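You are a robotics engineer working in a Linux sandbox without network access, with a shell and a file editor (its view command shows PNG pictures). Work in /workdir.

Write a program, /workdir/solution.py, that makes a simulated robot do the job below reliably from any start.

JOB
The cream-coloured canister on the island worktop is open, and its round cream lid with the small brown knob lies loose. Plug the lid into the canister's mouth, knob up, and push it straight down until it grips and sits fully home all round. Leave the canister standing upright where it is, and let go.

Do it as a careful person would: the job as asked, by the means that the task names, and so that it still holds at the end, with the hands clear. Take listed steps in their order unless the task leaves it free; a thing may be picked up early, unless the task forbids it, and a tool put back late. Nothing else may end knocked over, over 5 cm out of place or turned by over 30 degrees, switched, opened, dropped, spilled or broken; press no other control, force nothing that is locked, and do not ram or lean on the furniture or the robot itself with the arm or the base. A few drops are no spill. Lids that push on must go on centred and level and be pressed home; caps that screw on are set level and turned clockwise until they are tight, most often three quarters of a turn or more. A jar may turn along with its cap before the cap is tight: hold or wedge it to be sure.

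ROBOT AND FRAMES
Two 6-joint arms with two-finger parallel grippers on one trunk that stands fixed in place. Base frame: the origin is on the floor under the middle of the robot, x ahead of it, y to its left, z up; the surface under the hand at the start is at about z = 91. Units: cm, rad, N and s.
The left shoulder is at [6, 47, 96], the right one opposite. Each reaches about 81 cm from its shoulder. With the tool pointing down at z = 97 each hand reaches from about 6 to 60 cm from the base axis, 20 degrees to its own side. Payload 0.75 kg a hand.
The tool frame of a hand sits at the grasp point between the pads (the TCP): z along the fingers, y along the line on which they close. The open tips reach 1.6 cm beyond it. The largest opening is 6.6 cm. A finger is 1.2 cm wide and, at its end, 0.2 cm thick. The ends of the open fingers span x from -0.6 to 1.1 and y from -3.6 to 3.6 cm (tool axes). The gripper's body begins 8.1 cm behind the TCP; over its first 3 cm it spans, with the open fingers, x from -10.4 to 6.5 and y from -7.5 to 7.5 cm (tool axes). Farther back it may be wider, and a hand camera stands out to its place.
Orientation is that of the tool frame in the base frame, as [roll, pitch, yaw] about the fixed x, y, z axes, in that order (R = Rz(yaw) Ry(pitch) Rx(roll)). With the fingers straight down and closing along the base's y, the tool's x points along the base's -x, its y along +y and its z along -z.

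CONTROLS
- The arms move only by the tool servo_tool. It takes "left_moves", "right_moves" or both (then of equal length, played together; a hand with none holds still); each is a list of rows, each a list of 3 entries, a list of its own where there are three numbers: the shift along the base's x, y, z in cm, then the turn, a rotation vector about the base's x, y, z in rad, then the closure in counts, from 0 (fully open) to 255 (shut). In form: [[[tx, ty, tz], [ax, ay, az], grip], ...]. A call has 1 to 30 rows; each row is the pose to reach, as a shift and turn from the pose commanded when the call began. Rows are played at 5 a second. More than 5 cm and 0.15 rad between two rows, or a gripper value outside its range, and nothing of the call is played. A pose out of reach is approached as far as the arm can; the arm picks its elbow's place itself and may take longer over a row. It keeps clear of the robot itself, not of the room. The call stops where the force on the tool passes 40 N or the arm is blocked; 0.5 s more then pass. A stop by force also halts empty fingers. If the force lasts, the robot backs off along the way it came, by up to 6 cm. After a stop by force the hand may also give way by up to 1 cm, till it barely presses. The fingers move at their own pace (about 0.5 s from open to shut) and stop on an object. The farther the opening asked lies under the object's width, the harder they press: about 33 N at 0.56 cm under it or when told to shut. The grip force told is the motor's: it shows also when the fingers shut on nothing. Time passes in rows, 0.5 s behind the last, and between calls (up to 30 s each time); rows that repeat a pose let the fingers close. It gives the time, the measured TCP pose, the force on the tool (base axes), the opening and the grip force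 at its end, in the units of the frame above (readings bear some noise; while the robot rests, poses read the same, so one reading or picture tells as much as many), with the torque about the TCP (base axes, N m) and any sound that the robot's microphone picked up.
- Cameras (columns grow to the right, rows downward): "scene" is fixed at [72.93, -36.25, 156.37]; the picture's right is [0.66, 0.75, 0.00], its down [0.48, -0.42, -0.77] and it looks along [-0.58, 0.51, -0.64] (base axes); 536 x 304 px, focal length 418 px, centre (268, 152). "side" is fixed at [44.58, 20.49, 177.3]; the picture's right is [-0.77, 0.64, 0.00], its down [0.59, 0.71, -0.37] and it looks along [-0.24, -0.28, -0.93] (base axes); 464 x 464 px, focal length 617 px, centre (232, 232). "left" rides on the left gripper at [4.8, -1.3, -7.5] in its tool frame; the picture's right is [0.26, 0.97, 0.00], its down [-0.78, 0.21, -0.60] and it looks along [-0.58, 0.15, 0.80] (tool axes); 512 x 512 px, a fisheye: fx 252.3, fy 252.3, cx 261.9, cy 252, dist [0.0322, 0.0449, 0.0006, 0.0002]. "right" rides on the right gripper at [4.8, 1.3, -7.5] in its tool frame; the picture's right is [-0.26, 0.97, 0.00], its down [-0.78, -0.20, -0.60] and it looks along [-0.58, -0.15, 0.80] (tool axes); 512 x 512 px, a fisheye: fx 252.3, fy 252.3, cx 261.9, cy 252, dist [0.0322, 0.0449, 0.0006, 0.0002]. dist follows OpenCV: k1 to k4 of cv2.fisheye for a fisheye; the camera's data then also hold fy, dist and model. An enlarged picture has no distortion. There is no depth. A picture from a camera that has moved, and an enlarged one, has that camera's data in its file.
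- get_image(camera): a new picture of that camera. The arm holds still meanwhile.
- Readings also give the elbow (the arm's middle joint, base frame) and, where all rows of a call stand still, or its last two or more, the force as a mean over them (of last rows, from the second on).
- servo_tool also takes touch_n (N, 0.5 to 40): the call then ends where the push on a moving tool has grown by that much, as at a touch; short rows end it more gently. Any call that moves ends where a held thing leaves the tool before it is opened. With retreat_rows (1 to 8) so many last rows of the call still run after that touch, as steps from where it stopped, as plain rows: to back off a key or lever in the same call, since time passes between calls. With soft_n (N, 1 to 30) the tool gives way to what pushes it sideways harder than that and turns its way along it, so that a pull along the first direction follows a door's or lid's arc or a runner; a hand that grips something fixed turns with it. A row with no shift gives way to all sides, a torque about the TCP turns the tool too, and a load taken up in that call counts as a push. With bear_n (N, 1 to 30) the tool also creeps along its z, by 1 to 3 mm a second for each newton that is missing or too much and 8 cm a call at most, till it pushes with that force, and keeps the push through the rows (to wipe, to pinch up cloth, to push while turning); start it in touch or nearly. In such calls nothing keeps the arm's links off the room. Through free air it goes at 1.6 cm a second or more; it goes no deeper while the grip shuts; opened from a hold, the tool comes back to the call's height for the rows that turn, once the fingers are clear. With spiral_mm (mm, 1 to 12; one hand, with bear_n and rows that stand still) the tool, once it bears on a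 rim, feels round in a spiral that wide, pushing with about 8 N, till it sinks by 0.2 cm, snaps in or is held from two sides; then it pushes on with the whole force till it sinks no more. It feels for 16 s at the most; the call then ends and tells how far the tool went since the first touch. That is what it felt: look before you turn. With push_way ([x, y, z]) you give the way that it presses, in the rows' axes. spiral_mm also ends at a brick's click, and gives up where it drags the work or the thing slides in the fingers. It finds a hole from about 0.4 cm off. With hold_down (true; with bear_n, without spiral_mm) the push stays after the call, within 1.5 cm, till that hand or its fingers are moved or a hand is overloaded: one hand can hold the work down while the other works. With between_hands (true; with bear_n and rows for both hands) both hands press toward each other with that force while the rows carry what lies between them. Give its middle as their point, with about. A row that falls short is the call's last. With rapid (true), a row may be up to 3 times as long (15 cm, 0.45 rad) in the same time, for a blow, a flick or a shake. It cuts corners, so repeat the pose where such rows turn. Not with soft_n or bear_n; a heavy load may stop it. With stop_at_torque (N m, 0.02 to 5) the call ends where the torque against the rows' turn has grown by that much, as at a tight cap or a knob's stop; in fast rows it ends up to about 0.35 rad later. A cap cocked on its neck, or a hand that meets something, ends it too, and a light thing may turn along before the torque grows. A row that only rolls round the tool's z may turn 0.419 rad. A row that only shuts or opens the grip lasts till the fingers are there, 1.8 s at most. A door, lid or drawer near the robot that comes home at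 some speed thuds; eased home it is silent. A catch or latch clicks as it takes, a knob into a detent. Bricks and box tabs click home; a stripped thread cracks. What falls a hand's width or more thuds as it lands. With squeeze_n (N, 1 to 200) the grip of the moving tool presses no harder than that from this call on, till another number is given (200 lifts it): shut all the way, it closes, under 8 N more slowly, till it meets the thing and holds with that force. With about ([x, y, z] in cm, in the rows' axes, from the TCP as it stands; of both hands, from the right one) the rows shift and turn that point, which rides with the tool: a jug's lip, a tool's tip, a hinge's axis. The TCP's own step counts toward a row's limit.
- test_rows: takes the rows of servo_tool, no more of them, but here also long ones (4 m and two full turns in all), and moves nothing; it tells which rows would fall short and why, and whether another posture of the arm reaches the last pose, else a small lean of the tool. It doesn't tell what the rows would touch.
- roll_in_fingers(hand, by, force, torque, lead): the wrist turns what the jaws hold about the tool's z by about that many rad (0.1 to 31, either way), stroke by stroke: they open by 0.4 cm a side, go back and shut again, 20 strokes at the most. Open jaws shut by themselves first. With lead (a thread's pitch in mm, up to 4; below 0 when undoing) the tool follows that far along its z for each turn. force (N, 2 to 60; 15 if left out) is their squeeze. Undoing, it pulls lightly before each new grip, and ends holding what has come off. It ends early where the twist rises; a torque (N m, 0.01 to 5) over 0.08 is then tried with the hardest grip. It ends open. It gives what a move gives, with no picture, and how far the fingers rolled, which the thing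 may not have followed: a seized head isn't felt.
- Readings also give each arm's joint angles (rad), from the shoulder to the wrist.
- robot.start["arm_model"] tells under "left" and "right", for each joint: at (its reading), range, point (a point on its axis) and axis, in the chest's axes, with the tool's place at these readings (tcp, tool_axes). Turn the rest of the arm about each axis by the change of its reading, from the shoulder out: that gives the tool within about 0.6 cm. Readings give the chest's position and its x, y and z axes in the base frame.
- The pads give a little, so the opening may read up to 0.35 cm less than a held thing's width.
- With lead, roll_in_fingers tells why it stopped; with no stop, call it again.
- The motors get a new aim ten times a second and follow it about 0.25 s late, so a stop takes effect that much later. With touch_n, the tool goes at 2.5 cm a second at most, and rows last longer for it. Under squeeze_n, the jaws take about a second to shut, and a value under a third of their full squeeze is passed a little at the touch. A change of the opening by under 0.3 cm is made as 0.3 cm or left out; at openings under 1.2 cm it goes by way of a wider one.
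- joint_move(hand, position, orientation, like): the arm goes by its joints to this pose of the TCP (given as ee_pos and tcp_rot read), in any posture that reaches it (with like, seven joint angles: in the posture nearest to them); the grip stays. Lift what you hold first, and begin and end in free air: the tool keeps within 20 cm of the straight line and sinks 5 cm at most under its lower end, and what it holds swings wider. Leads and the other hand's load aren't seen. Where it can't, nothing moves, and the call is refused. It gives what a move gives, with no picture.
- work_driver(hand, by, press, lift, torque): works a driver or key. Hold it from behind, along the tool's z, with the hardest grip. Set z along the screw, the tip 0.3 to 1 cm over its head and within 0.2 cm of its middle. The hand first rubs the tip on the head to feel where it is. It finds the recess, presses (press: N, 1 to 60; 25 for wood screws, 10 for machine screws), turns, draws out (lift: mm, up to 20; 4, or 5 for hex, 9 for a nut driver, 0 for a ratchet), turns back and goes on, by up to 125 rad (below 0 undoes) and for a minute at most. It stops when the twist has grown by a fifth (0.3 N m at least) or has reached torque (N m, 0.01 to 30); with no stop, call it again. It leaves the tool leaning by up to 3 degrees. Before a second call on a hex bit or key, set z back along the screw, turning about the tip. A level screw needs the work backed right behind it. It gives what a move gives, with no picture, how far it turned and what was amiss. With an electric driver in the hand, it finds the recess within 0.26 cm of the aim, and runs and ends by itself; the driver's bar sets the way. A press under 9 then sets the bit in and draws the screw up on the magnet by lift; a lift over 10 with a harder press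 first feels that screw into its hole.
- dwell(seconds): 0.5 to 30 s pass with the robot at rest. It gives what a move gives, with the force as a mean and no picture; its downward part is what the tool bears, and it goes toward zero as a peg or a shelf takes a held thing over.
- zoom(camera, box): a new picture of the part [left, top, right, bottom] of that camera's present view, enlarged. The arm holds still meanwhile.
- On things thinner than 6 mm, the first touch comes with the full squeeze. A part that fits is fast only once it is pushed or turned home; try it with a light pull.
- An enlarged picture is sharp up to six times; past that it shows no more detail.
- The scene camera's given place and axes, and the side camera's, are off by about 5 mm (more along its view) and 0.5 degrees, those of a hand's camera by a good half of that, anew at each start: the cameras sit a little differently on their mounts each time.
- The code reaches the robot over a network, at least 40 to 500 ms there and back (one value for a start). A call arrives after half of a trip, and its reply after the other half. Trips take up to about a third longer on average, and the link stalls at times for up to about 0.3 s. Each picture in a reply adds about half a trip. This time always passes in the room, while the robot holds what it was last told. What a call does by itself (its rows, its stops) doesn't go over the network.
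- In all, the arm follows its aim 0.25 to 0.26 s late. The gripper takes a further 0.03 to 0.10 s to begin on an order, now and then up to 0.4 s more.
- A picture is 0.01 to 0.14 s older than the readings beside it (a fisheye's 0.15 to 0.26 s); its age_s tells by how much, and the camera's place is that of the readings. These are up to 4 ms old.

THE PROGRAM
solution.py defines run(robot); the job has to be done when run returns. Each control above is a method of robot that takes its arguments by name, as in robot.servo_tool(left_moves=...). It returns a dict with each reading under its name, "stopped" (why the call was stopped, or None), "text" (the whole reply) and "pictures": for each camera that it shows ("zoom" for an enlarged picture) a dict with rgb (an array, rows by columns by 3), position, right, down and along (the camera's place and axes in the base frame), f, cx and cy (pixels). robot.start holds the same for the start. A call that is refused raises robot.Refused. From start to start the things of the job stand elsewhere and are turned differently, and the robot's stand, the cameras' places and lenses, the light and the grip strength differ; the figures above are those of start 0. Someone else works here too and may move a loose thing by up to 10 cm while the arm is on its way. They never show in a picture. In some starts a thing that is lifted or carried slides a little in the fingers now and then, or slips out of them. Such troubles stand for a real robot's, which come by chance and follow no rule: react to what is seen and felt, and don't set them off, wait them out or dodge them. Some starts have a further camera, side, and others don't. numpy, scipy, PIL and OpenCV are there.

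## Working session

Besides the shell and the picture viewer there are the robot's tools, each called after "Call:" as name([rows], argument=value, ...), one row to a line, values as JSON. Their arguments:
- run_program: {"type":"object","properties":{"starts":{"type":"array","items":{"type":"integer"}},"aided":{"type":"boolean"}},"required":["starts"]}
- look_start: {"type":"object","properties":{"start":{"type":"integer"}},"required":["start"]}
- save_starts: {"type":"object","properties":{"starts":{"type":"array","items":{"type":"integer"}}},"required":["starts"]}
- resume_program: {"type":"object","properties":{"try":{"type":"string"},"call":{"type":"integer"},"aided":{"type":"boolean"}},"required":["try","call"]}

Start 0 reads:
t: 0.0
left_ee_pos: [28.03, 7.64, 115.08]
left_tcp_rot: [3.129, -0.005, 3.14]
left_ft_force: [-0.4, 0.5, -0.4]
left_wrist_torque: [0.01, -0.01, 0.02]
left_gripper_width: 6.59
left_grasp_force: 0.1
left_joint angles: [1.061, 0.51, 0.0, 0.506, 0.0, 2.138, 1.058]
left_elbow: [15.7, 29.7, 119.28]
right_ee_pos: [31.0, -17.17, 115.18]
right_tcp_rot: [-3.133, -0.007, 3.141]
right_ft_force: [0.1, -0.2, 0.4]
right_wrist_torque: [-0.05, -0.03, -0.02]
right_gripper_width: 6.59
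right_grasp_force: 0.1
right_joint angles: [0.874, 0.176, 0.0, 1.031, 0.0, 1.946, 0.871]
right_elbow: [13.09, -38.48, 124.49]
chest position: [0.02, 0.0, 96.01]
chest axes: [[1.0, -0.0004, 0.0], [0.0004, 1.0, 0.0], [0.0, 0.0, 1.0]]
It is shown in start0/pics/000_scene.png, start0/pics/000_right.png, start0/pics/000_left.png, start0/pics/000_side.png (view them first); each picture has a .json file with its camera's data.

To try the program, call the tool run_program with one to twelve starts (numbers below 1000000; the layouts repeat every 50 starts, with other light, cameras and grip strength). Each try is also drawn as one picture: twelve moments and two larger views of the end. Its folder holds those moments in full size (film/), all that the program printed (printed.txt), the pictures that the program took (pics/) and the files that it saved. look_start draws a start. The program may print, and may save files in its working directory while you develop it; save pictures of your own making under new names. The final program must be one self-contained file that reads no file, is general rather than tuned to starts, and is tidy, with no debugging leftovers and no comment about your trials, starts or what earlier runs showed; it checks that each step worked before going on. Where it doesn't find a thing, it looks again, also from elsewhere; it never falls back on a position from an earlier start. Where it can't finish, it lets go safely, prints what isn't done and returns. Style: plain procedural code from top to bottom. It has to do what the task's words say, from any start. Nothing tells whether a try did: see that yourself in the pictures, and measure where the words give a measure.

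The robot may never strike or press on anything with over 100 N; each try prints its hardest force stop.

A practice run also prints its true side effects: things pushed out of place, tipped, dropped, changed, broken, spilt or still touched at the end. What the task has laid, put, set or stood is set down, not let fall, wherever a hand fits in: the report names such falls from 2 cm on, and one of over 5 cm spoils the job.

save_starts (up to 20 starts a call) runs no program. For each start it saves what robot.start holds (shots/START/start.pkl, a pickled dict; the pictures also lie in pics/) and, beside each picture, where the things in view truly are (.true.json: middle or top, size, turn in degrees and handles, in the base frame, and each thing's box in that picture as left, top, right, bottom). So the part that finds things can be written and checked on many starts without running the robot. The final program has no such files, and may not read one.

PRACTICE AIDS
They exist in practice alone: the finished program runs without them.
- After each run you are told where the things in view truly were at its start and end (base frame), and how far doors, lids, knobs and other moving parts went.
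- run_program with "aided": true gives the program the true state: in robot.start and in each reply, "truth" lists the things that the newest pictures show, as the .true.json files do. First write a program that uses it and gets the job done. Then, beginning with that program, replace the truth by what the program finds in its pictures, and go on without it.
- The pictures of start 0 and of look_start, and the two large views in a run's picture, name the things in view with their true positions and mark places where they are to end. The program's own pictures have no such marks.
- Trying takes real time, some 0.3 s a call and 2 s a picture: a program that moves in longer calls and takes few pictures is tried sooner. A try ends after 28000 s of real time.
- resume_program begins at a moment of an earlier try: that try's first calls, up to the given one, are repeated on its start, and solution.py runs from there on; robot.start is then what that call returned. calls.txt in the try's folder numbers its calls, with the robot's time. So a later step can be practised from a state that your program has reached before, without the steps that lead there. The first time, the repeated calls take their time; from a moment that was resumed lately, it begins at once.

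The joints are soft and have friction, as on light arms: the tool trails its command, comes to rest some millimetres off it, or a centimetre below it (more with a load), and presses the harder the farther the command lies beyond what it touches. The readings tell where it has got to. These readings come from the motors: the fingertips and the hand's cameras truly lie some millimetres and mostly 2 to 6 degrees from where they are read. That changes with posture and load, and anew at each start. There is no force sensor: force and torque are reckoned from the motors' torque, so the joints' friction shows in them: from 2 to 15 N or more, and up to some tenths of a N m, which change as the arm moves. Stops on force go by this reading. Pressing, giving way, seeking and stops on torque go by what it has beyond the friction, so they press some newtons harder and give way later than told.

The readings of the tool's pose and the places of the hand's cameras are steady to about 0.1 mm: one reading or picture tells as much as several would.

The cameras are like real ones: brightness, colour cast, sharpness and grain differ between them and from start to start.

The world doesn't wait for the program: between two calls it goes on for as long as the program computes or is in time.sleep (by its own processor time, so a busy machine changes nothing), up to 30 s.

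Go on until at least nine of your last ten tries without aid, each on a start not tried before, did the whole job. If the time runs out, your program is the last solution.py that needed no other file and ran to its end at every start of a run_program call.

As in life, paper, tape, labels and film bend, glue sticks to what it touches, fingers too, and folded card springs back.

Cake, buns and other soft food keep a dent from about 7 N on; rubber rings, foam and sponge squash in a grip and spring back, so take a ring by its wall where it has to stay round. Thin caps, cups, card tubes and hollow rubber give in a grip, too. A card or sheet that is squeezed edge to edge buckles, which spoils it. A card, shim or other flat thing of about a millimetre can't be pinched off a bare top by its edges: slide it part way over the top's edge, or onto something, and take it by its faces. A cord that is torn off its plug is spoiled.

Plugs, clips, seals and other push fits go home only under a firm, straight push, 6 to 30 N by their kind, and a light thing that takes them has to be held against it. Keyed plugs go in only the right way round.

```bash
cd /workdir; ls -laR . | head -50; cat start0/pics/*.json; nproc; python3 -c "import cv2, scipy, numpy; print(cv2.__version__, scipy.__version__, numpy.__version__)"
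```

```text
.:
total 16
drwxr-xr-x  4 agent agent 4096 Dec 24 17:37 .
drwxr-xr-x 22 root  root  4096 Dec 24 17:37 ..
drwxr-xr-x  2 agent agent 4096 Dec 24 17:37 pics
drwxr-xr-x  3 agent agent 4096 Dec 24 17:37 start0

./pics:
total 8
drwxr-xr-x 2 agent agent 4096 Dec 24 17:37 .
drwxr-xr-x 4 agent agent 4096 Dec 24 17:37 ..

./start0:
total 12
drwxr-xr-x 3 agent agent 4096 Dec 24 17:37 .
drwxr-xr-x 4 agent agent 4096 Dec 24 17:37 ..
drwxr-xr-x 2 agent agent 4096 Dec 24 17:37 pics

./start0/pics:
total 1244
drwxr-xr-x 2 agent agent   4096 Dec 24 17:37 .
drwxr-xr-x 3 agent agent   4096 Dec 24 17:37 ..
-rw-r--r-- 1 agent agent    268 Jan  1  1970 000_left.json
-rw-r--r-- 1 agent agent 406668 Jan  1  1970 000_left.png
-rw-r--r-- 1 agent agent    274 Jan  1  1970 000_right.json
-rw-r--r-- 1 agent agent 373262 Jan  1  1970 000_right.png
-rw-r--r-- 1 agent agent    196 Jan  1  1970 000_scene.json
-rw-r--r-- 1 agent agent 202250 Jan  1  1970 000_scene.png
-rw-r--r-- 1 agent agent    194 Jan  1  1970 000_side.json
-rw-r--r-- 1 agent agent 257030 Jan  1  1970 000_side.png
{"position": [23.27, 6.39, 122.6], "right": [-0.2546, 0.967, 0.0132], "down": [0.7788, 0.1969, 0.5956], "along": [0.5734, 0.1619, -0.8032], "f": 252.3, "cx": 261.9, "cy": 252.0, "fy": 252.3, "dist": [0.0322, 0.0449, 0.0006, 0.0002], "model": "fisheye", "age_s": 0.224}{"position": [26.32, -15.77, 122.61], "right": [0.2548, 0.9669, -0.0097], "down": [0.7796, -0.1995, 0.5938], "along": [0.5722, -0.1588, -0.8046], "f": 252.3, "cx": 261.9, "cy": 252.0, "fy": 252.3, "dist": [0.0322, 0.0449, 0.0006, 0.0002], "model": "fisheye", "age_s": 0.201}{"position": [72.93, -36.25, 156.37], "right": [0.6613, 0.7501, 0.0], "down": [0.4815, -0.4245, -0.7668], "along": [-0.5752, 0.5071, -0.6419], "f": 417.6, "cx": 268.0, "cy": 152.0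, "age_s": 0.127}{"position": [44.58, 20.49, 177.3], "right": [-0.7695, 0.6386, 0.0], "down": [0.5932, 0.7149, -0.3701], "along": [-0.2364, -0.2848, -0.929], "f": 616.7, "cx": 232.0, "cy": 232.0, "age_s": 0.109}2
4.12.0 1.16.1 2.3.5
```

View /workdir/start0/pics/000_scene.png

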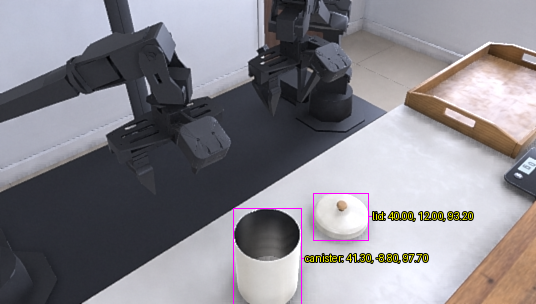

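View /workdir/start0/pics/000_right.png

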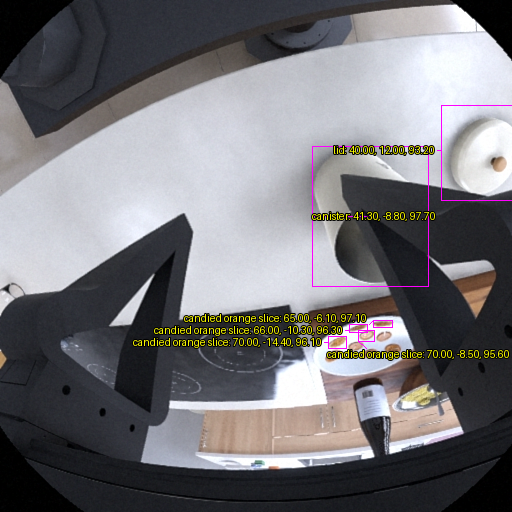

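View /workdir/start0/pics/000_left.png

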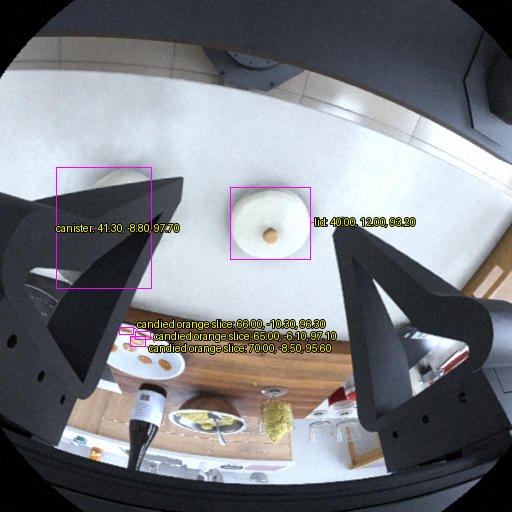

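View /workdir/start0/pics/000_side.png

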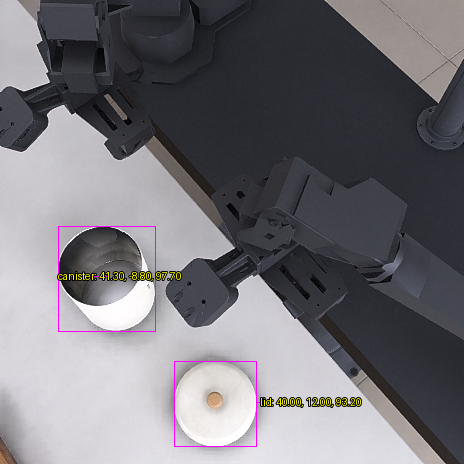

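Call:
save_starts(starts=[0,1,2,3,4,5,6,7,8,9,10,11,12,13,14,15,16,17,18,19])

```text
shots/0: start.pkl, pics/000_scene.true.json, pics/000_right.true.json, pics/000_left.true.json, pics/000_side.true.json
shots/1: start.pkl, pics/000_scene.true.json, pics/000_right.true.json, pics/000_left.true.json, pics/000_side.true.json
shots/2: start.pkl, pics/000_scene.true.json, pics/000_right.true.json, pics/000_left.true.json, pics/000_side.true.json
shots/3: start.pkl, pics/000_scene.true.json, pics/000_right.true.json, pics/000_left.true.json, pics/000_side.true.json
shots/4: start.pkl, pics/000_scene.true.json, pics/000_right.true.json, pics/000_left.true.json, pics/000_side.true.json
shots/5: start.pkl, pics/000_scene.true.json, pics/000_right.true.json, pics/000_left.true.json, pics/000_side.true.json
shots/6: start.pkl, pics/000_scene.true.json, pics/000_right.true.json, pics/000_left.true.json, pics/000_side.true.json
shots/7: start.pkl, pics/000_scene.true.json, pics/000_right.true.json, pics/000_left.true.json, pics/000_side.true.json
shots/8: start.pkl, pics/000_scene.true.json, pics/000_right.true.json, pics/000_left.true.json, pics/000_side.true.json
shots/9: start.pkl, pics/000_scene.true.json, pics/000_right.true.json, pics/000_left.true.json, pics/000_side.true.json
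shots/10: start.pkl, pics/000_scene.true.json, pics/000_right.true.json, pics/000_left.true.json, pics/000_side.true.json
shots/11: start.pkl, pics/000_scene.true.json, pics/000_right.true.json, pics/000_left.true.json, pics/000_side.true.json
shots/12: start.pkl, pics/000_scene.true.json, pics/000_right.true.json, pics/000_left.true.json, pics/000_side.true.json
shots/13: start.pkl, pics/000_scene.true.json, pics/000_right.true.json, pics/000_left.true.json, pics/000_side.true.json
shots/14: start.pkl, pics/000_scene.true.json, pics/000_right.true.json, pics/000_left.true.json, pics/000_side.true.json
shots/15: start.pkl, pics/000_scene.true.json, pics/000_right.true.json, pics/000_left.true.json, pics/000_side.true.json
shots/16: start.pkl, pics/000_scene.true.json, pics/000_right.true.json, pics/000_left.true.json, pics/000_side.true.json
shots/17: start.pkl, pics/000_scene.true.json, pics/000_right.true.json, pics/000_left.true.json, pics/000_side.true.json
shots/18: start.pkl, pics/000_scene.true.json, pics/000_right.true.json, pics/000_left.true.json, pics/000_side.true.json
shots/19: start.pkl, pics/000_scene.true.json, pics/000_right.true.json, pics/000_left.true.json, pics/000_side.true.json
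```

Call:
save_starts(starts=[20,21,22,23,24,25,26,27,28,29,30,31,32,33,34,35,36,37,38,39])

```text
shots/20: start.pkl, pics/000_scene.true.json, pics/000_right.true.json, pics/000_left.true.json, pics/000_side.true.json
shots/21: start.pkl, pics/000_scene.true.json, pics/000_right.true.json, pics/000_left.true.json, pics/000_side.true.json
shots/22: start.pkl, pics/000_scene.true.json, pics/000_right.true.json, pics/000_left.true.json, pics/000_side.true.json
shots/23: start.pkl, pics/000_scene.true.json, pics/000_right.true.json, pics/000_left.true.json, pics/000_side.true.json
shots/24: start.pkl, pics/000_scene.true.json, pics/000_right.true.json, pics/000_left.true.json, pics/000_side.true.json
shots/25: start.pkl, pics/000_scene.true.json, pics/000_right.true.json, pics/000_left.true.json, pics/000_side.true.json
shots/26: start.pkl, pics/000_scene.true.json, pics/000_right.true.json, pics/000_left.true.json, pics/000_side.true.json
shots/27: start.pkl, pics/000_scene.true.json, pics/000_right.true.json, pics/000_left.true.json, pics/000_side.true.json
shots/28: start.pkl, pics/000_scene.true.json, pics/000_right.true.json, pics/000_left.true.json, pics/000_side.true.json
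shots/29: start.pkl, pics/000_scene.true.json, pics/000_right.true.json, pics/000_left.true.json, pics/000_side.true.json
shots/30: start.pkl, pics/000_scene.true.json, pics/000_right.true.json, pics/000_left.true.json
shots/31: start.pkl, pics/000_scene.true.json, pics/000_right.true.json, pics/000_left.true.json, pics/000_side.true.json
shots/32: start.pkl, pics/000_scene.true.json, pics/000_right.true.json, pics/000_left.true.json, pics/000_side.true.json
shots/33: start.pkl, pics/000_scene.true.json, pics/000_right.true.json, pics/000_left.true.json, pics/000_side.true.json
shots/34: start.pkl, pics/000_scene.true.json, pics/000_right.true.json, pics/000_left.true.json, pics/000_side.true.json
shots/35: start.pkl, pics/000_scene.true.json, pics/000_right.true.json, pics/000_left.true.json, pics/000_side.true.json
shots/36: start.pkl, pics/000_scene.true.json, pics/000_right.true.json, pics/000_left.true.json, pics/000_side.true.json
shots/37: start.pkl, pics/000_scene.true.json, pics/000_right.true.json, pics/000_left.true.json, pics/000_side.true.json
shots/38: start.pkl, pics/000_scene.true.json, pics/000_right.true.json, pics/000_left.true.json, pics/000_side.true.json
shots/39: start.pkl, pics/000_scene.true.json, pics/000_right.true.json, pics/000_left.true.json, pics/000_side.true.json
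```

```bash
cd /workdir; ls -R shots/0; cat shots/0/pics/*.true.json; python3 -c "
import pickle
s=pickle.load(open('shots/0/start.pkl','rb'))
for k,v in s.items():
    if k=='pictures':
        for c,p in v.items(): print(c,{a:(b if a!='rgb' else b.shape) for a,b in p.items()})
    else: print(k,repr(v))
"
```

```text
shots/0:
pics
start.pkl

shots/0/pics:
000_left.json
000_left.png
000_left.true.json
000_right.json
000_right.png
000_right.true.json
000_scene.json
000_scene.png
000_scene.true.json
000_side.json
000_side.png
000_side.true.json
{"time_s": 0.0, "things": [{"name": "canister", "centre": [41.3, -8.8, 97.7], "size": [10.6, 10.6, 13.5], "yaw": -125.0, "tilt": 0, "foot_top_z": [91.0, 104.5], "box": [56, 167, 151, 288]}, {"name": "lid", "centre": [40.0, 12.0, 93.2], "size": [11.2, 11.2, 4.4], "yaw": 180.0, "tilt": 0, "foot_top_z": [91.0, 95.4], "handles": [[40.0, 12.0, 94.9]], "box": [230, 187, 310, 259]}, {"name": "candied orange slice", "centre": [65.0, -6.1, 97.1], "size": [3.1, 3.2, 0.3], "yaw": 80.0, "tilt": 25, "foot_top_z": [96.2, 98.1], "box": [135, 331, 150, 339]}, {"name": "candied orange slice", "centre": [66.0, -10.3, 96.3], "size": [3.3, 3.4, 0.3], "yaw": -53.0, "tilt": 22, "foot_top_z": [95.3, 97.3], "box": [119, 327, 133, 334]}, {"name": "candied orange slice", "centre": [70.0, -14.4, 96.1], "size": [3.7, 3.7, 0.3], "yaw": -92.0, "tilt": 16, "foot_top_z": [95.3, 96.9]}, {"name": "candied orange slice", "centre": [70.0, -8.5, 95.6], "size": [3.0, 3.0, 0.3], "yaw": -118.0, "tilt": 0, "foot_top_z": [95.5, 95.8], "box": [130, 336, 145, 346]}]}{"time_s": 0.0, "things": [{"name": "canister", "centre": [41.3, -8.8, 97.7], "size": [10.6, 10.6, 13.5], "yaw": -125.0, "tilt": 0, "foot_top_z": [91.0, 104.5], "box": [312, 146, 428, 286]}, {"name": "lid", "centre":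 [40.0, 12.0, 93.2], "size": [11.2, 11.2, 4.4], "yaw": 180.0, "tilt": 0, "foot_top_z": [91.0, 95.4], "handles": [[40.0, 12.0, 94.9]], "box": [441, 105, 526, 200]}, {"name": "candied orange slice", "centre": [65.0, -6.1, 97.1], "size": [3.1, 3.2, 0.3], "yaw": 80.0, "tilt": 25, "foot_top_z": [96.2, 98.1], "box": [373, 320, 392, 327]}, {"name": "candied orange slice", "centre": [66.0, -10.3, 96.3], "size": [3.3, 3.4, 0.3], "yaw": -53.0, "tilt": 22, "foot_top_z": [95.3, 97.3], "box": [349, 324, 367, 332]}, {"name": "candied orange slice", "centre": [70.0, -14.4, 96.1], "size": [3.7, 3.7, 0.3], "yaw": -92.0, "tilt": 16, "foot_top_z": [95.3, 96.9], "box": [328, 336, 346, 348]}, {"name": "candied orange slice", "centre": [70.0, -8.5, 95.6], "size": [3.0, 3.0, 0.3], "yaw": -118.0, "tilt": 0, "foot_top_z": [95.5, 95.8], "box": [358, 330, 374, 341]}]}{"time_s": 0.0, "things": [{"name": "canister", "centre": [41.3, -8.8, 97.7], "size": [10.6, 10.6, 13.5], "yaw": -125.0, "tilt": 0, "foot_top_z": [91.0, 104.5], "box": [233, 208, 301, 304]}, {"name": "lid", "centre": [40.0, 12.0, 93.2], "size": [11.2, 11.2, 4.4], "yaw": 180.0, "tilt": 0, "foot_top_z": [91.0, 95.4], "handles": [[40.0, 12.0, 94.9]], "box": [313, 193, 368, 240]}, {"name": "candied orange slice", "centre": [65.0, -6.1, 97.1], "size": [3.1, 3.2, 0.3], "yaw": 80.0, "tilt": 25, "foot_top_z": [96.2, 98.1]}, {"name": "candied orange slice", "centre": [66.0, -10.3, 96.3], "size": [3.3, 3.4, 0.3], "yaw": -53.0, "tilt": 22, "foot_top_z": [95.3, 97.3]}, {"name": "candied orange slice", "centre": [70.0, -14.4, 96.1], "size": [3.7, 3.7, 0.3], "yaw": -92.0, "tilt": 16, "foot_top_z": [95.3, 96.9]}, {"name": "candied orange slice", "centre": [70.0, -8.5, 95.6], "size": [3.0, 3.0, 0.3], "yaw": -118.0, "tilt": 0, "foot_top_z": [95.5, 95.8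]}]}{"time_s": 0.0, "things": [{"name": "canister", "centre": [41.3, -8.8, 97.7], "size": [10.6, 10.6, 13.5], "yaw": -125.0, "tilt": 0, "foot_top_z": [91.0, 104.5], "box": [58, 226, 155, 331]}, {"name": "lid", "centre": [40.0, 12.0, 93.2], "size": [11.2, 11.2, 4.4], "yaw": 180.0, "tilt": 0, "foot_top_z": [91.0, 95.4], "handles": [[40.0, 12.0, 94.9]], "box": [174, 361, 256, 446]}, {"name": "candied orange slice", "centre": [65.0, -6.1, 97.1], "size": [3.1, 3.2, 0.3], "yaw": 80.0, "tilt": 25, "foot_top_z": [96.2, 98.1]}, {"name": "candied orange slice", "centre": [66.0, -10.3, 96.3], "size": [3.3, 3.4, 0.3], "yaw": -53.0, "tilt": 22, "foot_top_z": [95.3, 97.3]}, {"name": "candied orange slice", "centre": [70.0, -14.4, 96.1], "size": [3.7, 3.7, 0.3], "yaw": -92.0, "tilt": 16, "foot_top_z": [95.3, 96.9]}, {"name": "candied orange slice", "centre": [70.0, -8.5, 95.6], "size": [3.0, 3.0, 0.3], "yaw": -118.0, "tilt": 0, "foot_top_z": [95.5, 95.8]}]}stopped None
text 't: 0.0\nleft_ee_pos: [28.03, 7.64, 115.08]\nleft_tcp_rot: [3.129, -0.005, 3.14]\nleft_ft_force: [-0.4, 0.5, -0.4]\nleft_wrist_torque: [0.01, -0.01, 0.02]\nleft_gripper_width: 6.59\nleft_grasp_force: 0.1\nleft_joint angles: [1.061, 0.51, 0.0, 0.506, 0.0, 2.138, 1.058]\nleft_elbow: [15.7, 29.7, 119.28]\nright_ee_pos: [31.0, -17.17, 115.18]\nright_tcp_rot: [-3.133, -0.007, 3.141]\nright_ft_force: [0.1, -0.2, 0.4]\nright_wrist_torque: [-0.05, -0.03, -0.02]\nright_gripper_width: 6.59\nright_grasp_force: 0.1\nright_joint angles: [0.874, 0.176, 0.0, 1.031, 0.0, 1.946, 0.871]\nright_elbow: [13.09, -38.48, 124.49]\nchest position: [0.02, 0.0, 96.01]\nchest axes: [[1.0, -0.0004, 0.0], [0.0004, 1.0, 0.0], [0.0, 0.0, 1.0]]'
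t 0.0
left_ee_pos [28.03, 7.64, 115.08]
left_tcp_rot [3.129, -0.005, 3.14]
left_ft_force [-0.4, 0.5, -0.4]
left_wrist_torque [0.01, -0.01, 0.02]
left_gripper_width 6.59
left_grasp_force 0.1
left_joint angles [1.061, 0.51, 0.0, 0.506, 0.0, 2.138, 1.058]
left_elbow [15.7, 29.7, 119.28]
right_ee_pos [31.0, -17.17, 115.18]
right_tcp_rot [-3.133, -0.007, 3.141]
right_ft_force [0.1, -0.2, 0.4]
right_wrist_torque [-0.05, -0.03, -0.02]
right_gripper_width 6.59
right_grasp_force 0.1
right_joint angles [0.874, 0.176, 0.0, 1.031, 0.0, 1.946, 0.871]
right_elbow [13.09, -38.48, 124.49]
chest position [0.02, 0.0, 96.01]
chest axes [[1.0, -0.0004, 0.0], [0.0004, 1.0, 0.0], [0.0, 0.0, 1.0]]
scene {'position': array([ 72.93, -36.25, 156.37]), 'right': array([0.6613, 0.7501, 0.    ]), 'down': array([ 0.4815, -0.4245, -0.7668]), 'along': array([-0.5752,  0.5071, -0.6419]), 'f': 417.6, 'cx': 268.0, 'cy': 152.0, 'age_s': 0.127, 'rgb': (304, 536, 3)}
right {'position': array([ 26.32, -15.77, 122.61]), 'right': array([ 0.2548,  0.9669, -0.0097]), 'down': array([ 0.7796, -0.1995,  0.5938]), 'along': array([ 0.5722, -0.1588, -0.8046]), 'f': 252.3, 'cx': 261.9, 'cy': 252.0, 'fy': 252.3, 'dist': array([0.0322, 0.0449, 0.0006, 0.0002]), 'model': 'fisheye', 'age_s': 0.201, 'rgb': (512, 512, 3)}
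left {'position': array([ 23.27,   6.39, 122.6 ]), 'right': array([-0.2546,  0.967 ,  0.0132]), 'down': array([0.7788, 0.1969, 0.5956]), 'along': array([ 0.5734,  0.1619, -0.8032]), 'f': 252.3, 'cx': 261.9, 'cy': 252.0, 'fy': 252.3, 'dist': array([0.0322, 0.0449, 0.0006, 0.0002]), 'model': 'fisheye', 'age_s': 0.224, 'rgb': (512, 512, 3)}
side {'position': array([ 44.58,  20.49, 177.3 ]), 'right': array([-0.7695,  0.6386,  0.    ]), 'down': array([ 0.5932,  0.7149, -0.3701]), 'along': array([-0.2364, -0.2848, -0.929 ]), 'f': 616.7, 'cx': 232.0, 'cy': 232.0, 'age_s': 0.109, 'rgb': (464, 464, 3)}
arm_model {'left': {'at': [1.06081, 0.51033, 0.0, 0.5058, -0.00035, 2.13873, 1.05837], 'range': [[-3.05433, 3.05433], [-1.81514, 1.22173], [0.0, 0.0], [0.03491, 3.10669], [-3.05433, 3.05433], [-1.8326, 2.19911], [-3.05433, 3.05433]], 'point': [[6.0, 47.0, -4.81], [6.0, 47.0, 0.0], [6.0, 47.0, 0.0], [15.69, 29.68, 23.27], [23.99, 14.84, 33.8], [28.14, 7.42, 39.07], [28.08, 7.54, 28.59]], 'axis': [[0.0, 0.0, -1.0], [0.8727, 0.4882, 0.0], [0.0, 0.0, 0.0], [0.8727, 0.4882, 0.0], [-0.415, 0.7419, -0.5266], [0.8726, 0.4884, 0.0003], [0.0063, -0.0118, 0.9999]], 'slides': [False, False, False, False, False, False, False], 'tcp': [28.02, 7.65, 19.09], 'tool_axes': [[-1.0, 0.0014, 0.0055], [0.0015, 0.9999, 0.0118], [-0.0055, 0.0118, -0.9999]]}, 'right': {'at': [0.87371, 0.17663, 0.0, 1.03079, -0.00017, 1.94622, 0.87162], 'range': [[-3.05433, 3.05433], [-1.81514, 1.22173], [0.0, 0.0], [0.03491, 3.10669], [-3.05433, 3.05433], [-1.8326, 2.19911], [-3.05433, 3.05433]], 'point': [[6.0, -47.0, -4.8], [6.0, -47.0, 0.0], [6.0, -47.0, 0.0], [13.15, -38.46, 28.49], [25.15, -24.13, 35.6], [31.15, -16.96, 39.15], [31.07, -17.06, 28.68]], 'axis': [[0.0, 0.0, 1.0], [-0.7667, 0.642, 0.0], [0.0, 0.0, 0.0],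 [-0.7667, 0.642, 0.0], [0.6001, 0.7166, 0.3555], [-0.7667, 0.642, -0.0001], [-0.0077, -0.0094, -0.9999]], 'slides': [False, False, False, False, False, False, False], 'tcp': [31.01, -17.15, 19.18], 'tool_axes': [[-1.0, -0.0011, 0.0069], [-0.0012, 1.0, -0.0094], [-0.0069, -0.0094, -0.9999]]}}
```

Call:
save_starts(starts=[40,41,42,43,44,45,46,47,48,49])

```text
shots/40: start.pkl, pics/000_scene.true.json, pics/000_right.true.json, pics/000_left.true.json, pics/000_side.true.json
shots/41: start.pkl, pics/000_scene.true.json, pics/000_right.true.json, pics/000_left.true.json, pics/000_side.true.json
shots/42: start.pkl, pics/000_scene.true.json, pics/000_right.true.json, pics/000_left.true.json, pics/000_side.true.json
shots/43: start.pkl, pics/000_scene.true.json, pics/000_right.true.json, pics/000_left.true.json, pics/000_side.true.json
shots/44: start.pkl, pics/000_scene.true.json, pics/000_right.true.json, pics/000_left.true.json, pics/000_side.true.json
shots/45: start.pkl, pics/000_scene.true.json, pics/000_right.true.json, pics/000_left.true.json, pics/000_side.true.json
shots/46: start.pkl, pics/000_scene.true.json, pics/000_right.true.json, pics/000_left.true.json, pics/000_side.true.json
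shots/47: start.pkl, pics/000_scene.true.json, pics/000_right.true.json, pics/000_left.true.json, pics/000_side.true.json
shots/48: start.pkl, pics/000_scene.true.json, pics/000_right.true.json, pics/000_left.true.json, pics/000_side.true.json
shots/49: start.pkl, pics/000_scene.true.json, pics/000_right.true.json, pics/000_left.true.json, pics/000_side.true.json
```

```bash
cd /workdir; cat > ls_starts.py <<'E'
import pickle,json,glob,os
import numpy as np
for i in sorted(int(d) for d in os.listdir('shots')):
    s=pickle.load(open(f'shots/{i}/start.pkl','rb'))
    th={}
    for f in glob.glob(f'shots/{i}/pics/*.true.json'):
        for t in json.load(open(f))['things']:
            th.setdefault(t['name'],t)
    c=th.get('canister');l=th.get('lid')
    print(i,'can',c['centre'],c['size'],c['foot_top_z'],'lid',l['centre'],l['size'],l['handles'],l['tilt'],'L',s['left_ee_pos'],'R',s['right_ee_pos'], list(s['pictures']), [k for k in th if k not in('canister','lid')])
E
python3 ls_starts.py
```

```text
0 can [41.3, -8.8, 97.7] [10.6, 10.6, 13.5] [91.0, 104.5] lid [40.0, 12.0, 93.2] [11.2, 11.2, 4.4] [[40.0, 12.0, 94.9]] 0 L [28.03, 7.64, 115.08] R [31.0, -17.17, 115.18] ['scene', 'right', 'left', 'side'] ['candied orange slice']
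1 can [40.6, -3.7, 97.7] [10.6, 10.6, 13.5] [91.0, 104.5] lid [40.0, 22.0, 93.2] [11.2, 11.2, 4.4] [[40.0, 22.0, 94.9]] 0 L [25.97, 12.99, 115.16] R [30.06, -46.99, 115.84] ['scene', 'right', 'left', 'side'] ['pinch bowl', 'candied orange slice']
2 can [44.9, -9.7, 97.7] [10.6, 10.6, 13.5] [91.0, 104.5] lid [55.0, 17.0, 93.2] [11.2, 11.2, 4.4] [[55.0, 17.0, 94.9]] 0 L [27.83, 8.29, 115.05] R [25.46, -13.92, 115.17] ['scene', 'right', 'left', 'side'] []
3 can [39.1, -14.3, 97.7] [10.6, 10.6, 13.5] [91.0, 104.5] lid [45.0, 12.0, 93.2] [11.2, 11.2, 4.4] [[45.0, 12.0, 94.9]] 0 L [28.08, 7.57, 115.06] R [26.34, -12.21, 117.38] ['scene', 'right', 'left', 'side'] []Traceback (most recent call last):
  File "/workdir/ls_starts.py", line 10, in <module>
    print(i,'can',c['centre'],c['size'],c['foot_top_z'],'lid',l['centre'],l['size'],l['handles'],l['tilt'],'L',s['left_ee_pos'],'R',s['right_ee_pos'], list(s['pictures']), [k for k in th if k not in('canister','lid')])
                                                              ~^^^^^^^^^^
TypeError: 'NoneType' object is not subscriptable
```

```bash
cd /workdir; cat > ls_starts.py <<'E'
import pickle,json,glob,os
import numpy as np
for i in sorted(int(d) for d in os.listdir('shots')):
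    s=pickle.load(open(f'shots/{i}/start.pkl','rb'))
    th={};seen={'canister':[], 'lid':[]}
    for f in glob.glob(f'shots/{i}/pics/*.true.json'):
        for t in json.load(open(f))['things']:
            th.setdefault(t['name'],t)
            if t['name'] in seen and 'box' in t: seen[t['name']].append(f.split('_')[-1].split('.')[0][:2])
    c=th.get('canister',{});l=th.get('lid',{})
    print(i,'can',c.get('centre'),c.get('size'),seen['canister'],'lid',l.get('centre'),l.get('size'),l.get('tilt'),seen['lid'],'L',s['left_ee_pos'],'R',s['right_ee_pos'], len(s['pictures']), [k for k in th if k not in('canister','lid')])
E
python3 ls_starts.py
```

```text
0 can [41.3, -8.8, 97.7] [10.6, 10.6, 13.5] ['si', 'sc', 'ri', 'le'] lid [40.0, 12.0, 93.2] [11.2, 11.2, 4.4] 0 ['si', 'sc', 'ri', 'le'] L [28.03, 7.64, 115.08] R [31.0, -17.17, 115.18] 4 ['candied orange slice']
1 can [40.6, -3.7, 97.7] [10.6, 10.6, 13.5] ['si', 'sc', 'ri', 'le'] lid [40.0, 22.0, 93.2] [11.2, 11.2, 4.4] 0 ['si', 'sc', 'le'] L [25.97, 12.99, 115.16] R [30.06, -46.99, 115.84] 4 ['pinch bowl', 'candied orange slice']
2 can [44.9, -9.7, 97.7] [10.6, 10.6, 13.5] ['si', 'sc', 'ri', 'le'] lid [55.0, 17.0, 93.2] [11.2, 11.2, 4.4] 0 ['si', 'sc', 'le'] L [27.83, 8.29, 115.05] R [25.46, -13.92, 115.17] 4 []
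3 can [39.1, -14.3, 97.7] [10.6, 10.6, 13.5] ['si', 'sc', 'ri', 'le'] lid [45.0, 12.0, 93.2] [11.2, 11.2, 4.4] 0 ['si', 'sc', 'ri', 'le'] L [28.08, 7.57, 115.06] R [26.34, -12.21, 117.38] 4 []
4 can [44.9, -30.5, 97.7] [10.6, 10.6, 13.5] ['si', 'sc', 'ri'] lid None None None [] L [30.05, 47.02, 115.82] R [34.44, -38.39, 115.29] 4 ['wooden tray', 'kitchen scale tare button', 'candied orange slice', 'kitchen scale']
5 can [42.0, -27.1, 97.7] [10.6, 10.6, 13.5] ['si', 'sc', 'ri'] lid [50.0, 7.0, 93.2] [11.2, 11.2, 4.4] 0 ['si', 'sc', 'le'] L [30.05, 46.97, 115.86] R [28.31, -21.37, 115.23] 4 ['wooden tray']
6 can [39.3, -4.0, 97.7] [10.6, 10.6, 13.5] ['si', 'sc', 'ri', 'le'] lid [50.0, 12.0, 93.2] [11.2, 11.2, 4.4] 0 ['si', 'sc', 'ri', 'le'] L [26.64, 11.59, 115.1] R [26.35, -12.24, 115.14] 4 []
7 can [46.4, -12.1, 97.7] [10.6, 10.6, 13.5] ['si', 'sc', 'ri', 'le'] lid [40.0, 12.0, 93.2] [11.2, 11.2, 4.4] 0 ['si', 'sc', 'ri', 'le'] L [27.76, 8.61, 115.08] R [26.32, -12.27, 115.18] 4 ['candied orange slice']
8 can [34.1, -16.0, 97.7] [10.6, 10.6, 13.5] ['si', 'sc', 'ri', 'le'] lid [40.0, 12.0, 93.2] [11.2, 11.2, 4.4] 0 ['si', 'sc', 'ri', 'le'] L [27.74, 8.68, 115.11] R [28.02, -21.64, 115.23] 4 ['candied orange slice']
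9 can [51.1, -6.5, 97.7] [10.6, 10.6, 13.5] ['si', 'sc', 'ri', 'le'] lid [45.0, 17.0, 93.2] [11.2, 11.2, 4.4] 0 ['si', 'sc', 'le'] L [26.89, 10.97, 115.09] R [26.13, -12.72, 115.18] 4 []
10 can [52.3, -21.6, 97.7] [10.6, 10.6, 13.5] ['si', 'sc', 'ri', 'le'] lid [45.0, 12.0, 93.2] [11.2, 11.2, 4.4] 0 ['si', 'sc', 'ri', 'le'] L [28.02, 7.69, 115.1] R [28.17, -21.54, 115.23] 4 []
11 can [38.1, -14.6, 97.7] [10.6, 10.6, 13.5] ['si', 'sc', 'ri'] lid [50.0, 12.0, 93.2] [11.2, 11.2, 4.4] 0 ['si', 'sc', 'ri', 'le'] L [29.99, 47.01, 115.78] R [29.41, -19.8, 115.26] 4 ['wooden tray']
12 can [52.9, -20.1, 97.7] [10.6, 10.6, 13.5] ['si', 'sc', 'ri', 'le'] lid [50.0, 12.0, 93.2] [11.2, 11.2, 4.4] 0 ['si', 'sc', 'ri', 'le'] L [27.95, 7.92, 115.15] R [30.55, -17.9, 115.2] 4 []
13 can [47.4, -18.8, 97.7] [10.6, 10.6, 13.5] ['si', 'sc', 'ri', 'le'] lid [50.0, 17.0, 93.2] [11.2, 11.2, 4.4] 0 ['si', 'sc', 'ri', 'le'] L [28.15, 7.24, 115.12] R [25.92, -13.08, 115.14] 4 []
14 can [49.0, -13.7, 97.7] [10.6, 10.6, 13.5] ['si', 'sc', 'ri', 'le'] lid [50.0, 12.0, 93.2] [11.2, 11.2, 4.4] 0 ['si', 'sc', 'le'] L [26.86, 11.04, 115.14] R [25.5, -13.88, 117.65] 4 []
15 can [30.0, -20.1, 97.7] [10.6, 10.6, 13.5] ['si', 'sc', 'ri'] lid [40.0, 12.0, 93.2] [11.2, 11.2, 4.4] 0 ['si', 'sc', 'ri', 'le'] L [30.06, 47.02, 115.8] R [30.67, -28.5, 115.24] 4 ['kitchen scale tare button', 'wooden tray', 'candied orange slice']
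16 can [46.6, -19.9, 97.7] [10.6, 10.6, 13.5] ['si', 'sc', 'ri', 'le'] lid [50.0, 12.0, 93.2] [11.2, 11.2, 4.4] 0 ['si', 'sc', 'ri', 'le'] L [30.07, 47.02, 115.81] R [30.11, -18.67, 115.23] 4 ['wooden tray']
17 can [39.0, -17.8, 97.7] [10.6, 10.6, 13.5] ['si', 'sc', 'ri'] lid [50.0, 12.0, 93.2] [11.2, 11.2, 4.4] 0 ['si', 'sc', 'le'] L [30.01, 47.02, 115.82] R [25.63, -13.54, 115.16] 4 ['wooden tray']
18 can [47.4, -9.3, 97.7] [10.6, 10.6, 13.5] ['si', 'sc', 'ri', 'le'] lid [55.0, 7.0, 93.2] [11.2, 11.2, 4.4] 0 ['si', 'sc', 'le'] L [27.14, 10.38, 115.12] R [25.62, -13.56, 115.15] 4 []
19 can [51.0, -18.5, 97.7] [10.6, 10.6, 13.5] ['si', 'sc', 'ri', 'le'] lid [40.0, 12.0, 93.2] [11.2, 11.2, 4.4] 0 ['si', 'sc', 'ri', 'le'] L [30.03, 47.03, 115.81] R [29.14, -20.22, 115.19] 4 ['kitchen scale tare button', 'wooden tray', 'candied orange slice', 'kitchen scale']
20 can [58.5, -19.0, 97.7] [10.6, 10.6, 13.5] ['si', 'sc'] lid None None None [] L [30.01, 46.99, 115.86] R [22.69, -68.13, 114.54] 4 ['wooden tray']
21 can [53.8, -6.5, 97.7] [10.6, 10.6, 13.5] ['si', 'sc', 'ri', 'le'] lid [45.0, 12.0, 93.2] [11.2, 11.2, 4.4] 0 ['si', 'sc', 'le'] L [26.53, 11.82, 115.17] R [26.17, -12.5, 115.19] 4 []
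22 can [48.8, -8.0, 97.7] [10.6, 10.6, 13.5] ['si', 'sc', 'ri', 'le'] lid [40.0, 12.0, 93.2] [11.2, 11.2, 4.4] 0 ['si', 'sc', 'ri', 'le'] L [26.37, 12.17, 115.15] R [30.9, -17.3, 115.11] 4 ['candied orange slice']
23 can [31.7, -9.3, 97.7] [10.6, 10.6, 13.5] ['si', 'sc', 'ri', 'le'] lid [40.0, 12.0, 93.2] [11.2, 11.2, 4.4] 0 ['si', 'sc', 'ri', 'le'] L [27.57, 9.13, 115.02] R [25.89, -13.07, 117.35] 4 ['candied orange slice']
24 can [51.7, -15.2, 97.7] [10.6, 10.6, 13.5] ['si', 'sc', 'ri', 'le'] lid [50.0, 7.0, 93.2] [11.2, 11.2, 4.4] 0 ['si', 'sc', 'le'] L [30.01, 47.01, 115.84] R [29.7, -19.31, 115.2] 4 ['wooden tray']
25 can [54.2, -6.8, 97.7] [10.6, 10.6, 13.5] ['si', 'sc', 'le'] lid [45.0, 7.0, 93.2] [11.2, 11.2, 4.4] 0 ['si', 'sc', 'le'] L [26.75, 11.34, 115.16] R [24.93, -66.16, 114.51] 4 ['pinch bowl']
26 can [45.9, -9.1, 97.7] [10.6, 10.6, 13.5] ['si', 'sc', 'ri', 'le'] lid [45.0, 17.0, 93.2] [11.2, 11.2, 4.4] 0 ['si', 'sc', 'ri', 'le'] L [26.33, 12.15, 115.15] R [26.49, -11.84, 115.22] 4 []
27 can [41.8, -10.3, 97.7] [10.6, 10.6, 13.5] ['si', 'sc', 'ri', 'le'] lid [45.0, 12.0, 93.2] [11.2, 11.2, 4.4] 0 ['si', 'sc', 'ri', 'le'] L [27.41, 9.63, 115.11] R [26.66, -11.46, 115.2] 4 []
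28 can [39.8, -3.0, 97.7] [10.6, 10.6, 13.5] ['si', 'sc', 'ri', 'le'] lid [45.0, 12.0, 93.2] [11.2, 11.2, 4.4] 0 ['si', 'sc', 'ri', 'le'] L [25.75, 13.47, 115.14] R [27.82, -8.3, 115.04] 4 []
29 can [54.3, -13.4, 97.7] [10.6, 10.6, 13.5] ['si', 'sc', 'le'] lid [50.0, 7.0, 93.2] [11.2, 11.2, 4.4] 0 ['si', 'sc', 'ri', 'le'] L [27.78, 8.43, 115.07] R [23.28, -67.67, 114.41] 4 []
30 can [39.4, -9.6, 97.7] [10.6, 10.6, 13.5] ['sc', 'ri', 'le'] lid [45.0, 7.0, 93.2] [11.2, 11.2, 4.4] 0 ['sc', 'ri', 'le'] L [28.19, 7.08, 115.03] R [26.03, -12.78, 115.16] 3 []
31 can [58.5, -17.9, 97.7] [10.6, 10.6, 13.5] ['si', 'sc', 'ri', 'le'] lid [50.0, 12.0, 93.2] [11.2, 11.2, 4.4] 0 ['si', 'sc', 'ri', 'le'] L [28.0, 7.89, 115.05] R [22.99, -67.96, 114.63] 4 ['pinch bowl']
32 can [50.9, -8.6, 97.7] [10.6, 10.6, 13.5] ['si', 'sc', 'le'] lid [45.0, 17.0, 93.2] [11.2, 11.2, 4.4] 0 ['si', 'sc', 'le'] L [27.54, 9.3, 115.1] R [25.65, -65.34, 114.26] 4 ['pinch bowl']
33 can [59.3, -18.2, 97.7] [10.6, 10.6, 13.5] ['si', 'sc', 'ri', 'le'] lid [50.0, 12.0, 93.2] [11.2, 11.2, 4.4] 0 ['si', 'sc', 'ri', 'le'] L [27.47, 9.58, 115.05] R [28.76, -20.74, 115.17] 4 []
34 can [61.2, -24.8, 97.7] [10.6, 10.6, 13.5] ['si', 'sc', 'ri'] lid None None None [] L [30.03, 47.01, 115.87] R [20.85, -69.47, 114.57] 4 ['wooden tray']
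35 can [44.8, -25.5, 97.7] [10.6, 10.6, 13.5] ['si', 'sc', 'ri'] lid [50.0, 7.0, 93.2] [11.2, 11.2, 4.4] 0 ['si', 'sc', 'ri', 'le'] L [30.09, 46.96, 115.74] R [28.16, -21.45, 115.24] 4 ['wooden tray']
36 can [49.2, -24.0, 97.7] [10.6, 10.6, 13.5] ['si', 'sc', 'ri'] lid None None None [] L [30.01, 46.98, 115.78] R [31.7, -27.38, 115.19] 4 ['wooden tray']
37 can [56.7, -12.9, 97.7] [10.6, 10.6, 13.5] ['si', 'sc', 'le'] lid [45.0, 17.0, 93.2] [11.2, 11.2, 4.4] 0 ['si', 'sc', 'le'] L [26.41, 12.15, 115.15] R [24.69, -66.37, 114.47] 4 ['pinch bowl']
38 can [61.9, -18.3, 97.7] [10.6, 10.6, 13.5] ['si', 'sc', 'ri', 'le'] lid [55.0, 12.0, 93.2] [11.2, 11.2, 4.4] 0 ['si', 'sc', 'le'] L [27.51, 9.29, 115.06] R [23.02, -67.77, 114.63] 4 []
39 can [48.9, -11.5, 97.7] [10.6, 10.6, 13.5] ['si', 'sc', 'ri', 'le'] lid [45.0, 12.0, 93.2] [11.2, 11.2, 4.4] 0 ['si', 'sc', 'le'] L [27.49, 9.48, 115.09] R [24.24, -66.69, 114.43] 4 ['pinch bowl']
40 can [61.9, -14.8, 97.7] [10.6, 10.6, 13.5] ['si', 'sc', 'le'] lid None None None [] L [30.05, 47.03, 115.85] R [23.16, -67.67, 114.4] 4 ['wooden tray']
41 can [61.9, -15.5, 97.7] [10.6, 10.6, 13.5] ['si', 'sc', 'ri', 'le'] lid [50.0, 12.0, 93.2] [11.2, 11.2, 4.4] 0 ['si', 'sc', 'ri', 'le'] L [30.01, 46.98, 115.81] R [30.54, -17.99, 115.2] 4 ['wooden tray']
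42 can [44.4, -11.0, 97.7] [10.6, 10.6, 13.5] ['si', 'sc', 'ri', 'le'] lid [45.0, 7.0, 93.2] [11.2, 11.2, 4.4] 0 ['si', 'sc', 'ri', 'le'] L [27.43, 9.54, 115.08] R [29.86, -19.17, 115.18] 4 ['candied orange slice']
43 can [45.3, -3.1, 97.7] [10.6, 10.6, 13.5] ['si', 'sc', 'ri', 'le'] lid [45.0, 12.0, 93.2] [11.2, 11.2, 4.4] 0 ['si', 'sc', 'le'] L [26.96, 10.82, 115.12] R [27.62, -8.96, 115.08] 4 []
44 can [41.2, 3.4, 97.7] [10.6, 10.6, 13.5] ['si', 'sc', 'ri', 'le'] lid [50.0, 17.0, 93.2] [11.2, 11.2, 4.4] 0 ['si', 'sc', 'le'] L [27.85, 21.91, 115.24] R [27.89, -8.05, 115.15] 4 []
45 can [57.5, -17.1, 97.7] [10.6, 10.6, 13.5] ['si', 'sc', 'ri', 'le'] lid [50.0, 12.0, 93.2] [11.2, 11.2, 4.4] 0 ['si', 'sc', 'ri', 'le'] L [28.31, 6.71, 115.04] R [28.81, -20.55, 115.22] 4 []
46 can [55.7, -10.1, 97.7] [10.6, 10.6, 13.5] ['si', 'sc', 'ri', 'le'] lid [50.0, 17.0, 93.2] [11.2, 11.2, 4.4] 0 ['si', 'sc', 'le'] L [27.66, 8.79, 115.08] R [25.36, -65.78, 114.2] 4 ['pinch bowl']
47 can [43.6, -23.6, 97.7] [10.6, 10.6, 13.5] ['si', 'sc', 'ri'] lid [50.0, 7.0, 93.2] [11.2, 11.2, 4.4] 0 ['si', 'sc', 'le'] L [30.04, 47.03, 115.8] R [29.09, -20.33, 115.14] 4 ['wooden tray']
48 can [40.2, -19.1, 97.7] [10.6, 10.6, 13.5] ['si', 'sc', 'ri', 'le'] lid [50.0, 7.0, 93.2] [11.2, 11.2, 4.4] 0 ['si', 'sc', 'ri'] L [30.05, 47.02, 115.81] R [28.64, -20.96, 115.15] 4 ['wooden tray']
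49 can [52.4, -25.7, 97.7] [10.6, 10.6, 13.5] ['si', 'sc'] lid None None None [] L [30.08, 46.97, 115.87] R [19.87, -70.08, 114.46] 4 ['wooden tray']
```

```bash
cd /workdir; mkdir -p my; cat > sheet.py <<'E'
import pickle,sys,cv2,numpy as np
def sheet(ids,cam,out,cols=4,scale=0.7):
    ims=[]
    for i in ids:
        s=pickle.load(open(f'shots/{i}/start.pkl','rb'))
        if cam not in s['pictures']: continue
        im=s['pictures'][cam]['rgb'][:,:,::-1].copy()
        ims.append((i,im))
    H=max(im.shape[0] for _,im in ims);W=max(im.shape[1] for _,im in ims)
    rows=(len(ims)+cols-1)//cols
    S=np.zeros((rows*H,cols*W,3),np.uint8)
    for k,(i,im) in enumerate(ims):
        cv2.putText(im,str(i),(5,25),0,0.9,(0,0,255),2)
        S[k//cols*H:k//cols*H+im.shape[0],k%cols*W:k%cols*W+im.shape[1]]=im
    cv2.imwrite(out,cv2.resize(S,None,fx=scale,fy=scale,interpolation=cv2.INTER_AREA))
sheet(range(0,25),'scene','my/sc0.png',5,0.7)
sheet(range(25,50),'scene','my/sc1.png',5,0.7)
sheet(range(0,25),'side','my/si0.png',5,0.6)
E
python3 sheet.py; python3 -c "
import pickle
for i in range(0,50,3):
    s=pickle.load(open(f'shots/{i}/start.pkl','rb'))
    print(i,[(c,p['rgb'].shape[:2],p['position'].tolist(),p['f']) for c,p in s['pictures'].items() if c in ('scene','side')], s['pictures']['left']['f'], s['pictures']['left']['rgb'].shape,s['pictures']['left'].get('model'), s['chest position'])
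"
```

```text
0 [('scene', (304, 536), [72.93, -36.25, 156.37], 417.6), ('side', (464, 464), [44.58, 20.49, 177.3], 616.7)] 252.3 (512, 512, 3) fisheye [0.02, 0.0, 96.01]
3 [('scene', (304, 536), [71.51, 15.55, 165.78], 391.7), ('side', (464, 464), [39.28, -40.74, 209.68], 637.4)] 252.3 (512, 512, 3) fisheye [-0.01, -0.0, 95.99]
6 [('scene', (304, 536), [67.0, 28.12, 166.95], 376.7), ('side', (464, 464), [38.61, 11.51, 217.52], 637.4)] 252.3 (512, 512, 3) fisheye [0.0, 0.01, 96.0]
9 [('scene', (304, 536), [102.99, 30.39, 190.22], 417.6), ('side', (464, 464), [52.73, -3.9, 181.08], 610.5)] 252.3 (512, 512, 3) fisheye [0.0, 0.0, 95.98]
12 [('scene', (304, 536), [85.57, 5.8, 172.89], 417.6), ('side', (464, 464), [30.65, 5.95, 221.15], 637.4)] 252.3 (512, 512, 3) fisheye [-0.0, 0.01, 96.0]
15 [('scene', (304, 536), [-9.96, -27.86, 180.11], 417.6), ('side', (464, 464), [53.64, 15.49, 190.72], 610.8)] 252.3 (512, 512, 3) fisheye [-0.0, 0.0, 96.02]
18 [('scene', (304, 536), [70.97, -36.66, 162.07], 417.6), ('side', (464, 464), [66.57, 0.25, 212.12], 637.4)] 252.3 (512, 512, 3) fisheye [0.0, -0.01, 95.99]
21 [('scene', (304, 536), [60.78, 17.3, 177.92], 417.6), ('side', (464, 464), [37.36, -40.58, 210.2], 637.4)] 252.3 (512, 512, 3) fisheye [-0.0, 0.0, 95.99]
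24 [('scene', (304, 536), [87.69, 16.34, 179.31], 417.6), ('side', (464, 464), [24.52, 35.15, 189.03], 637.4)] 252.3 (512, 512, 3) fisheye [0.0, 0.0, 96.0]
27 [('scene', (304, 536), [62.85, 24.67, 167.17], 393.7), ('side', (464, 464), [18.21, 23.39, 211.15], 637.4)] 252.3 (512, 512, 3) fisheye [-0.01, 0.0, 96.01]
30 [('scene', (304, 536), [30.54, -8.5, 179.78], 417.6)] 252.3 (512, 512, 3) fisheye [-0.01, -0.01, 96.01]
33 [('scene', (304, 536), [59.46, 21.32, 182.25], 417.6), ('side', (464, 464), [58.18, -45.04, 214.48], 637.4)] 252.3 (512, 512, 3) fisheye [0.01, -0.01, 95.99]
36 [('scene', (304, 536), [56.03, -44.97, 177.4], 369.7), ('side', (464, 464), [9.76, 11.23, 192.58], 400.8)] 252.3 (512, 512, 3) fisheye [-0.0, -0.01, 96.0]
39 [('scene', (304, 536), [53.23, -41.83, 200.71], 417.6), ('side', (464, 464), [-10.62, -24.23, 228.42], 637.4)] 252.3 (512, 512, 3) fisheye [-0.0, 0.02, 96.01]
42 [('scene', (304, 536), [78.3, 14.58, 161.76], 417.6), ('side', (464, 464), [11.94, 22.7, 209.08], 637.4)] 252.3 (512, 512, 3) fisheye [-0.01, -0.02, 96.0]
45 [('scene', (304, 536), [109.97, -27.92, 194.72], 417.6), ('side', (464, 464), [53.42, 16.62, 182.64], 509.0)] 252.3 (512, 512, 3) fisheye [-0.0, 0.01, 96.0]
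48 [('scene', (304, 536), [62.85, -43.25, 168.95], 378.7), ('side', (464, 464), [56.69, 25.33, 191.19], 432.8)] 252.3 (512, 512, 3) fisheye [0.01, -0.0, 96.0]
```

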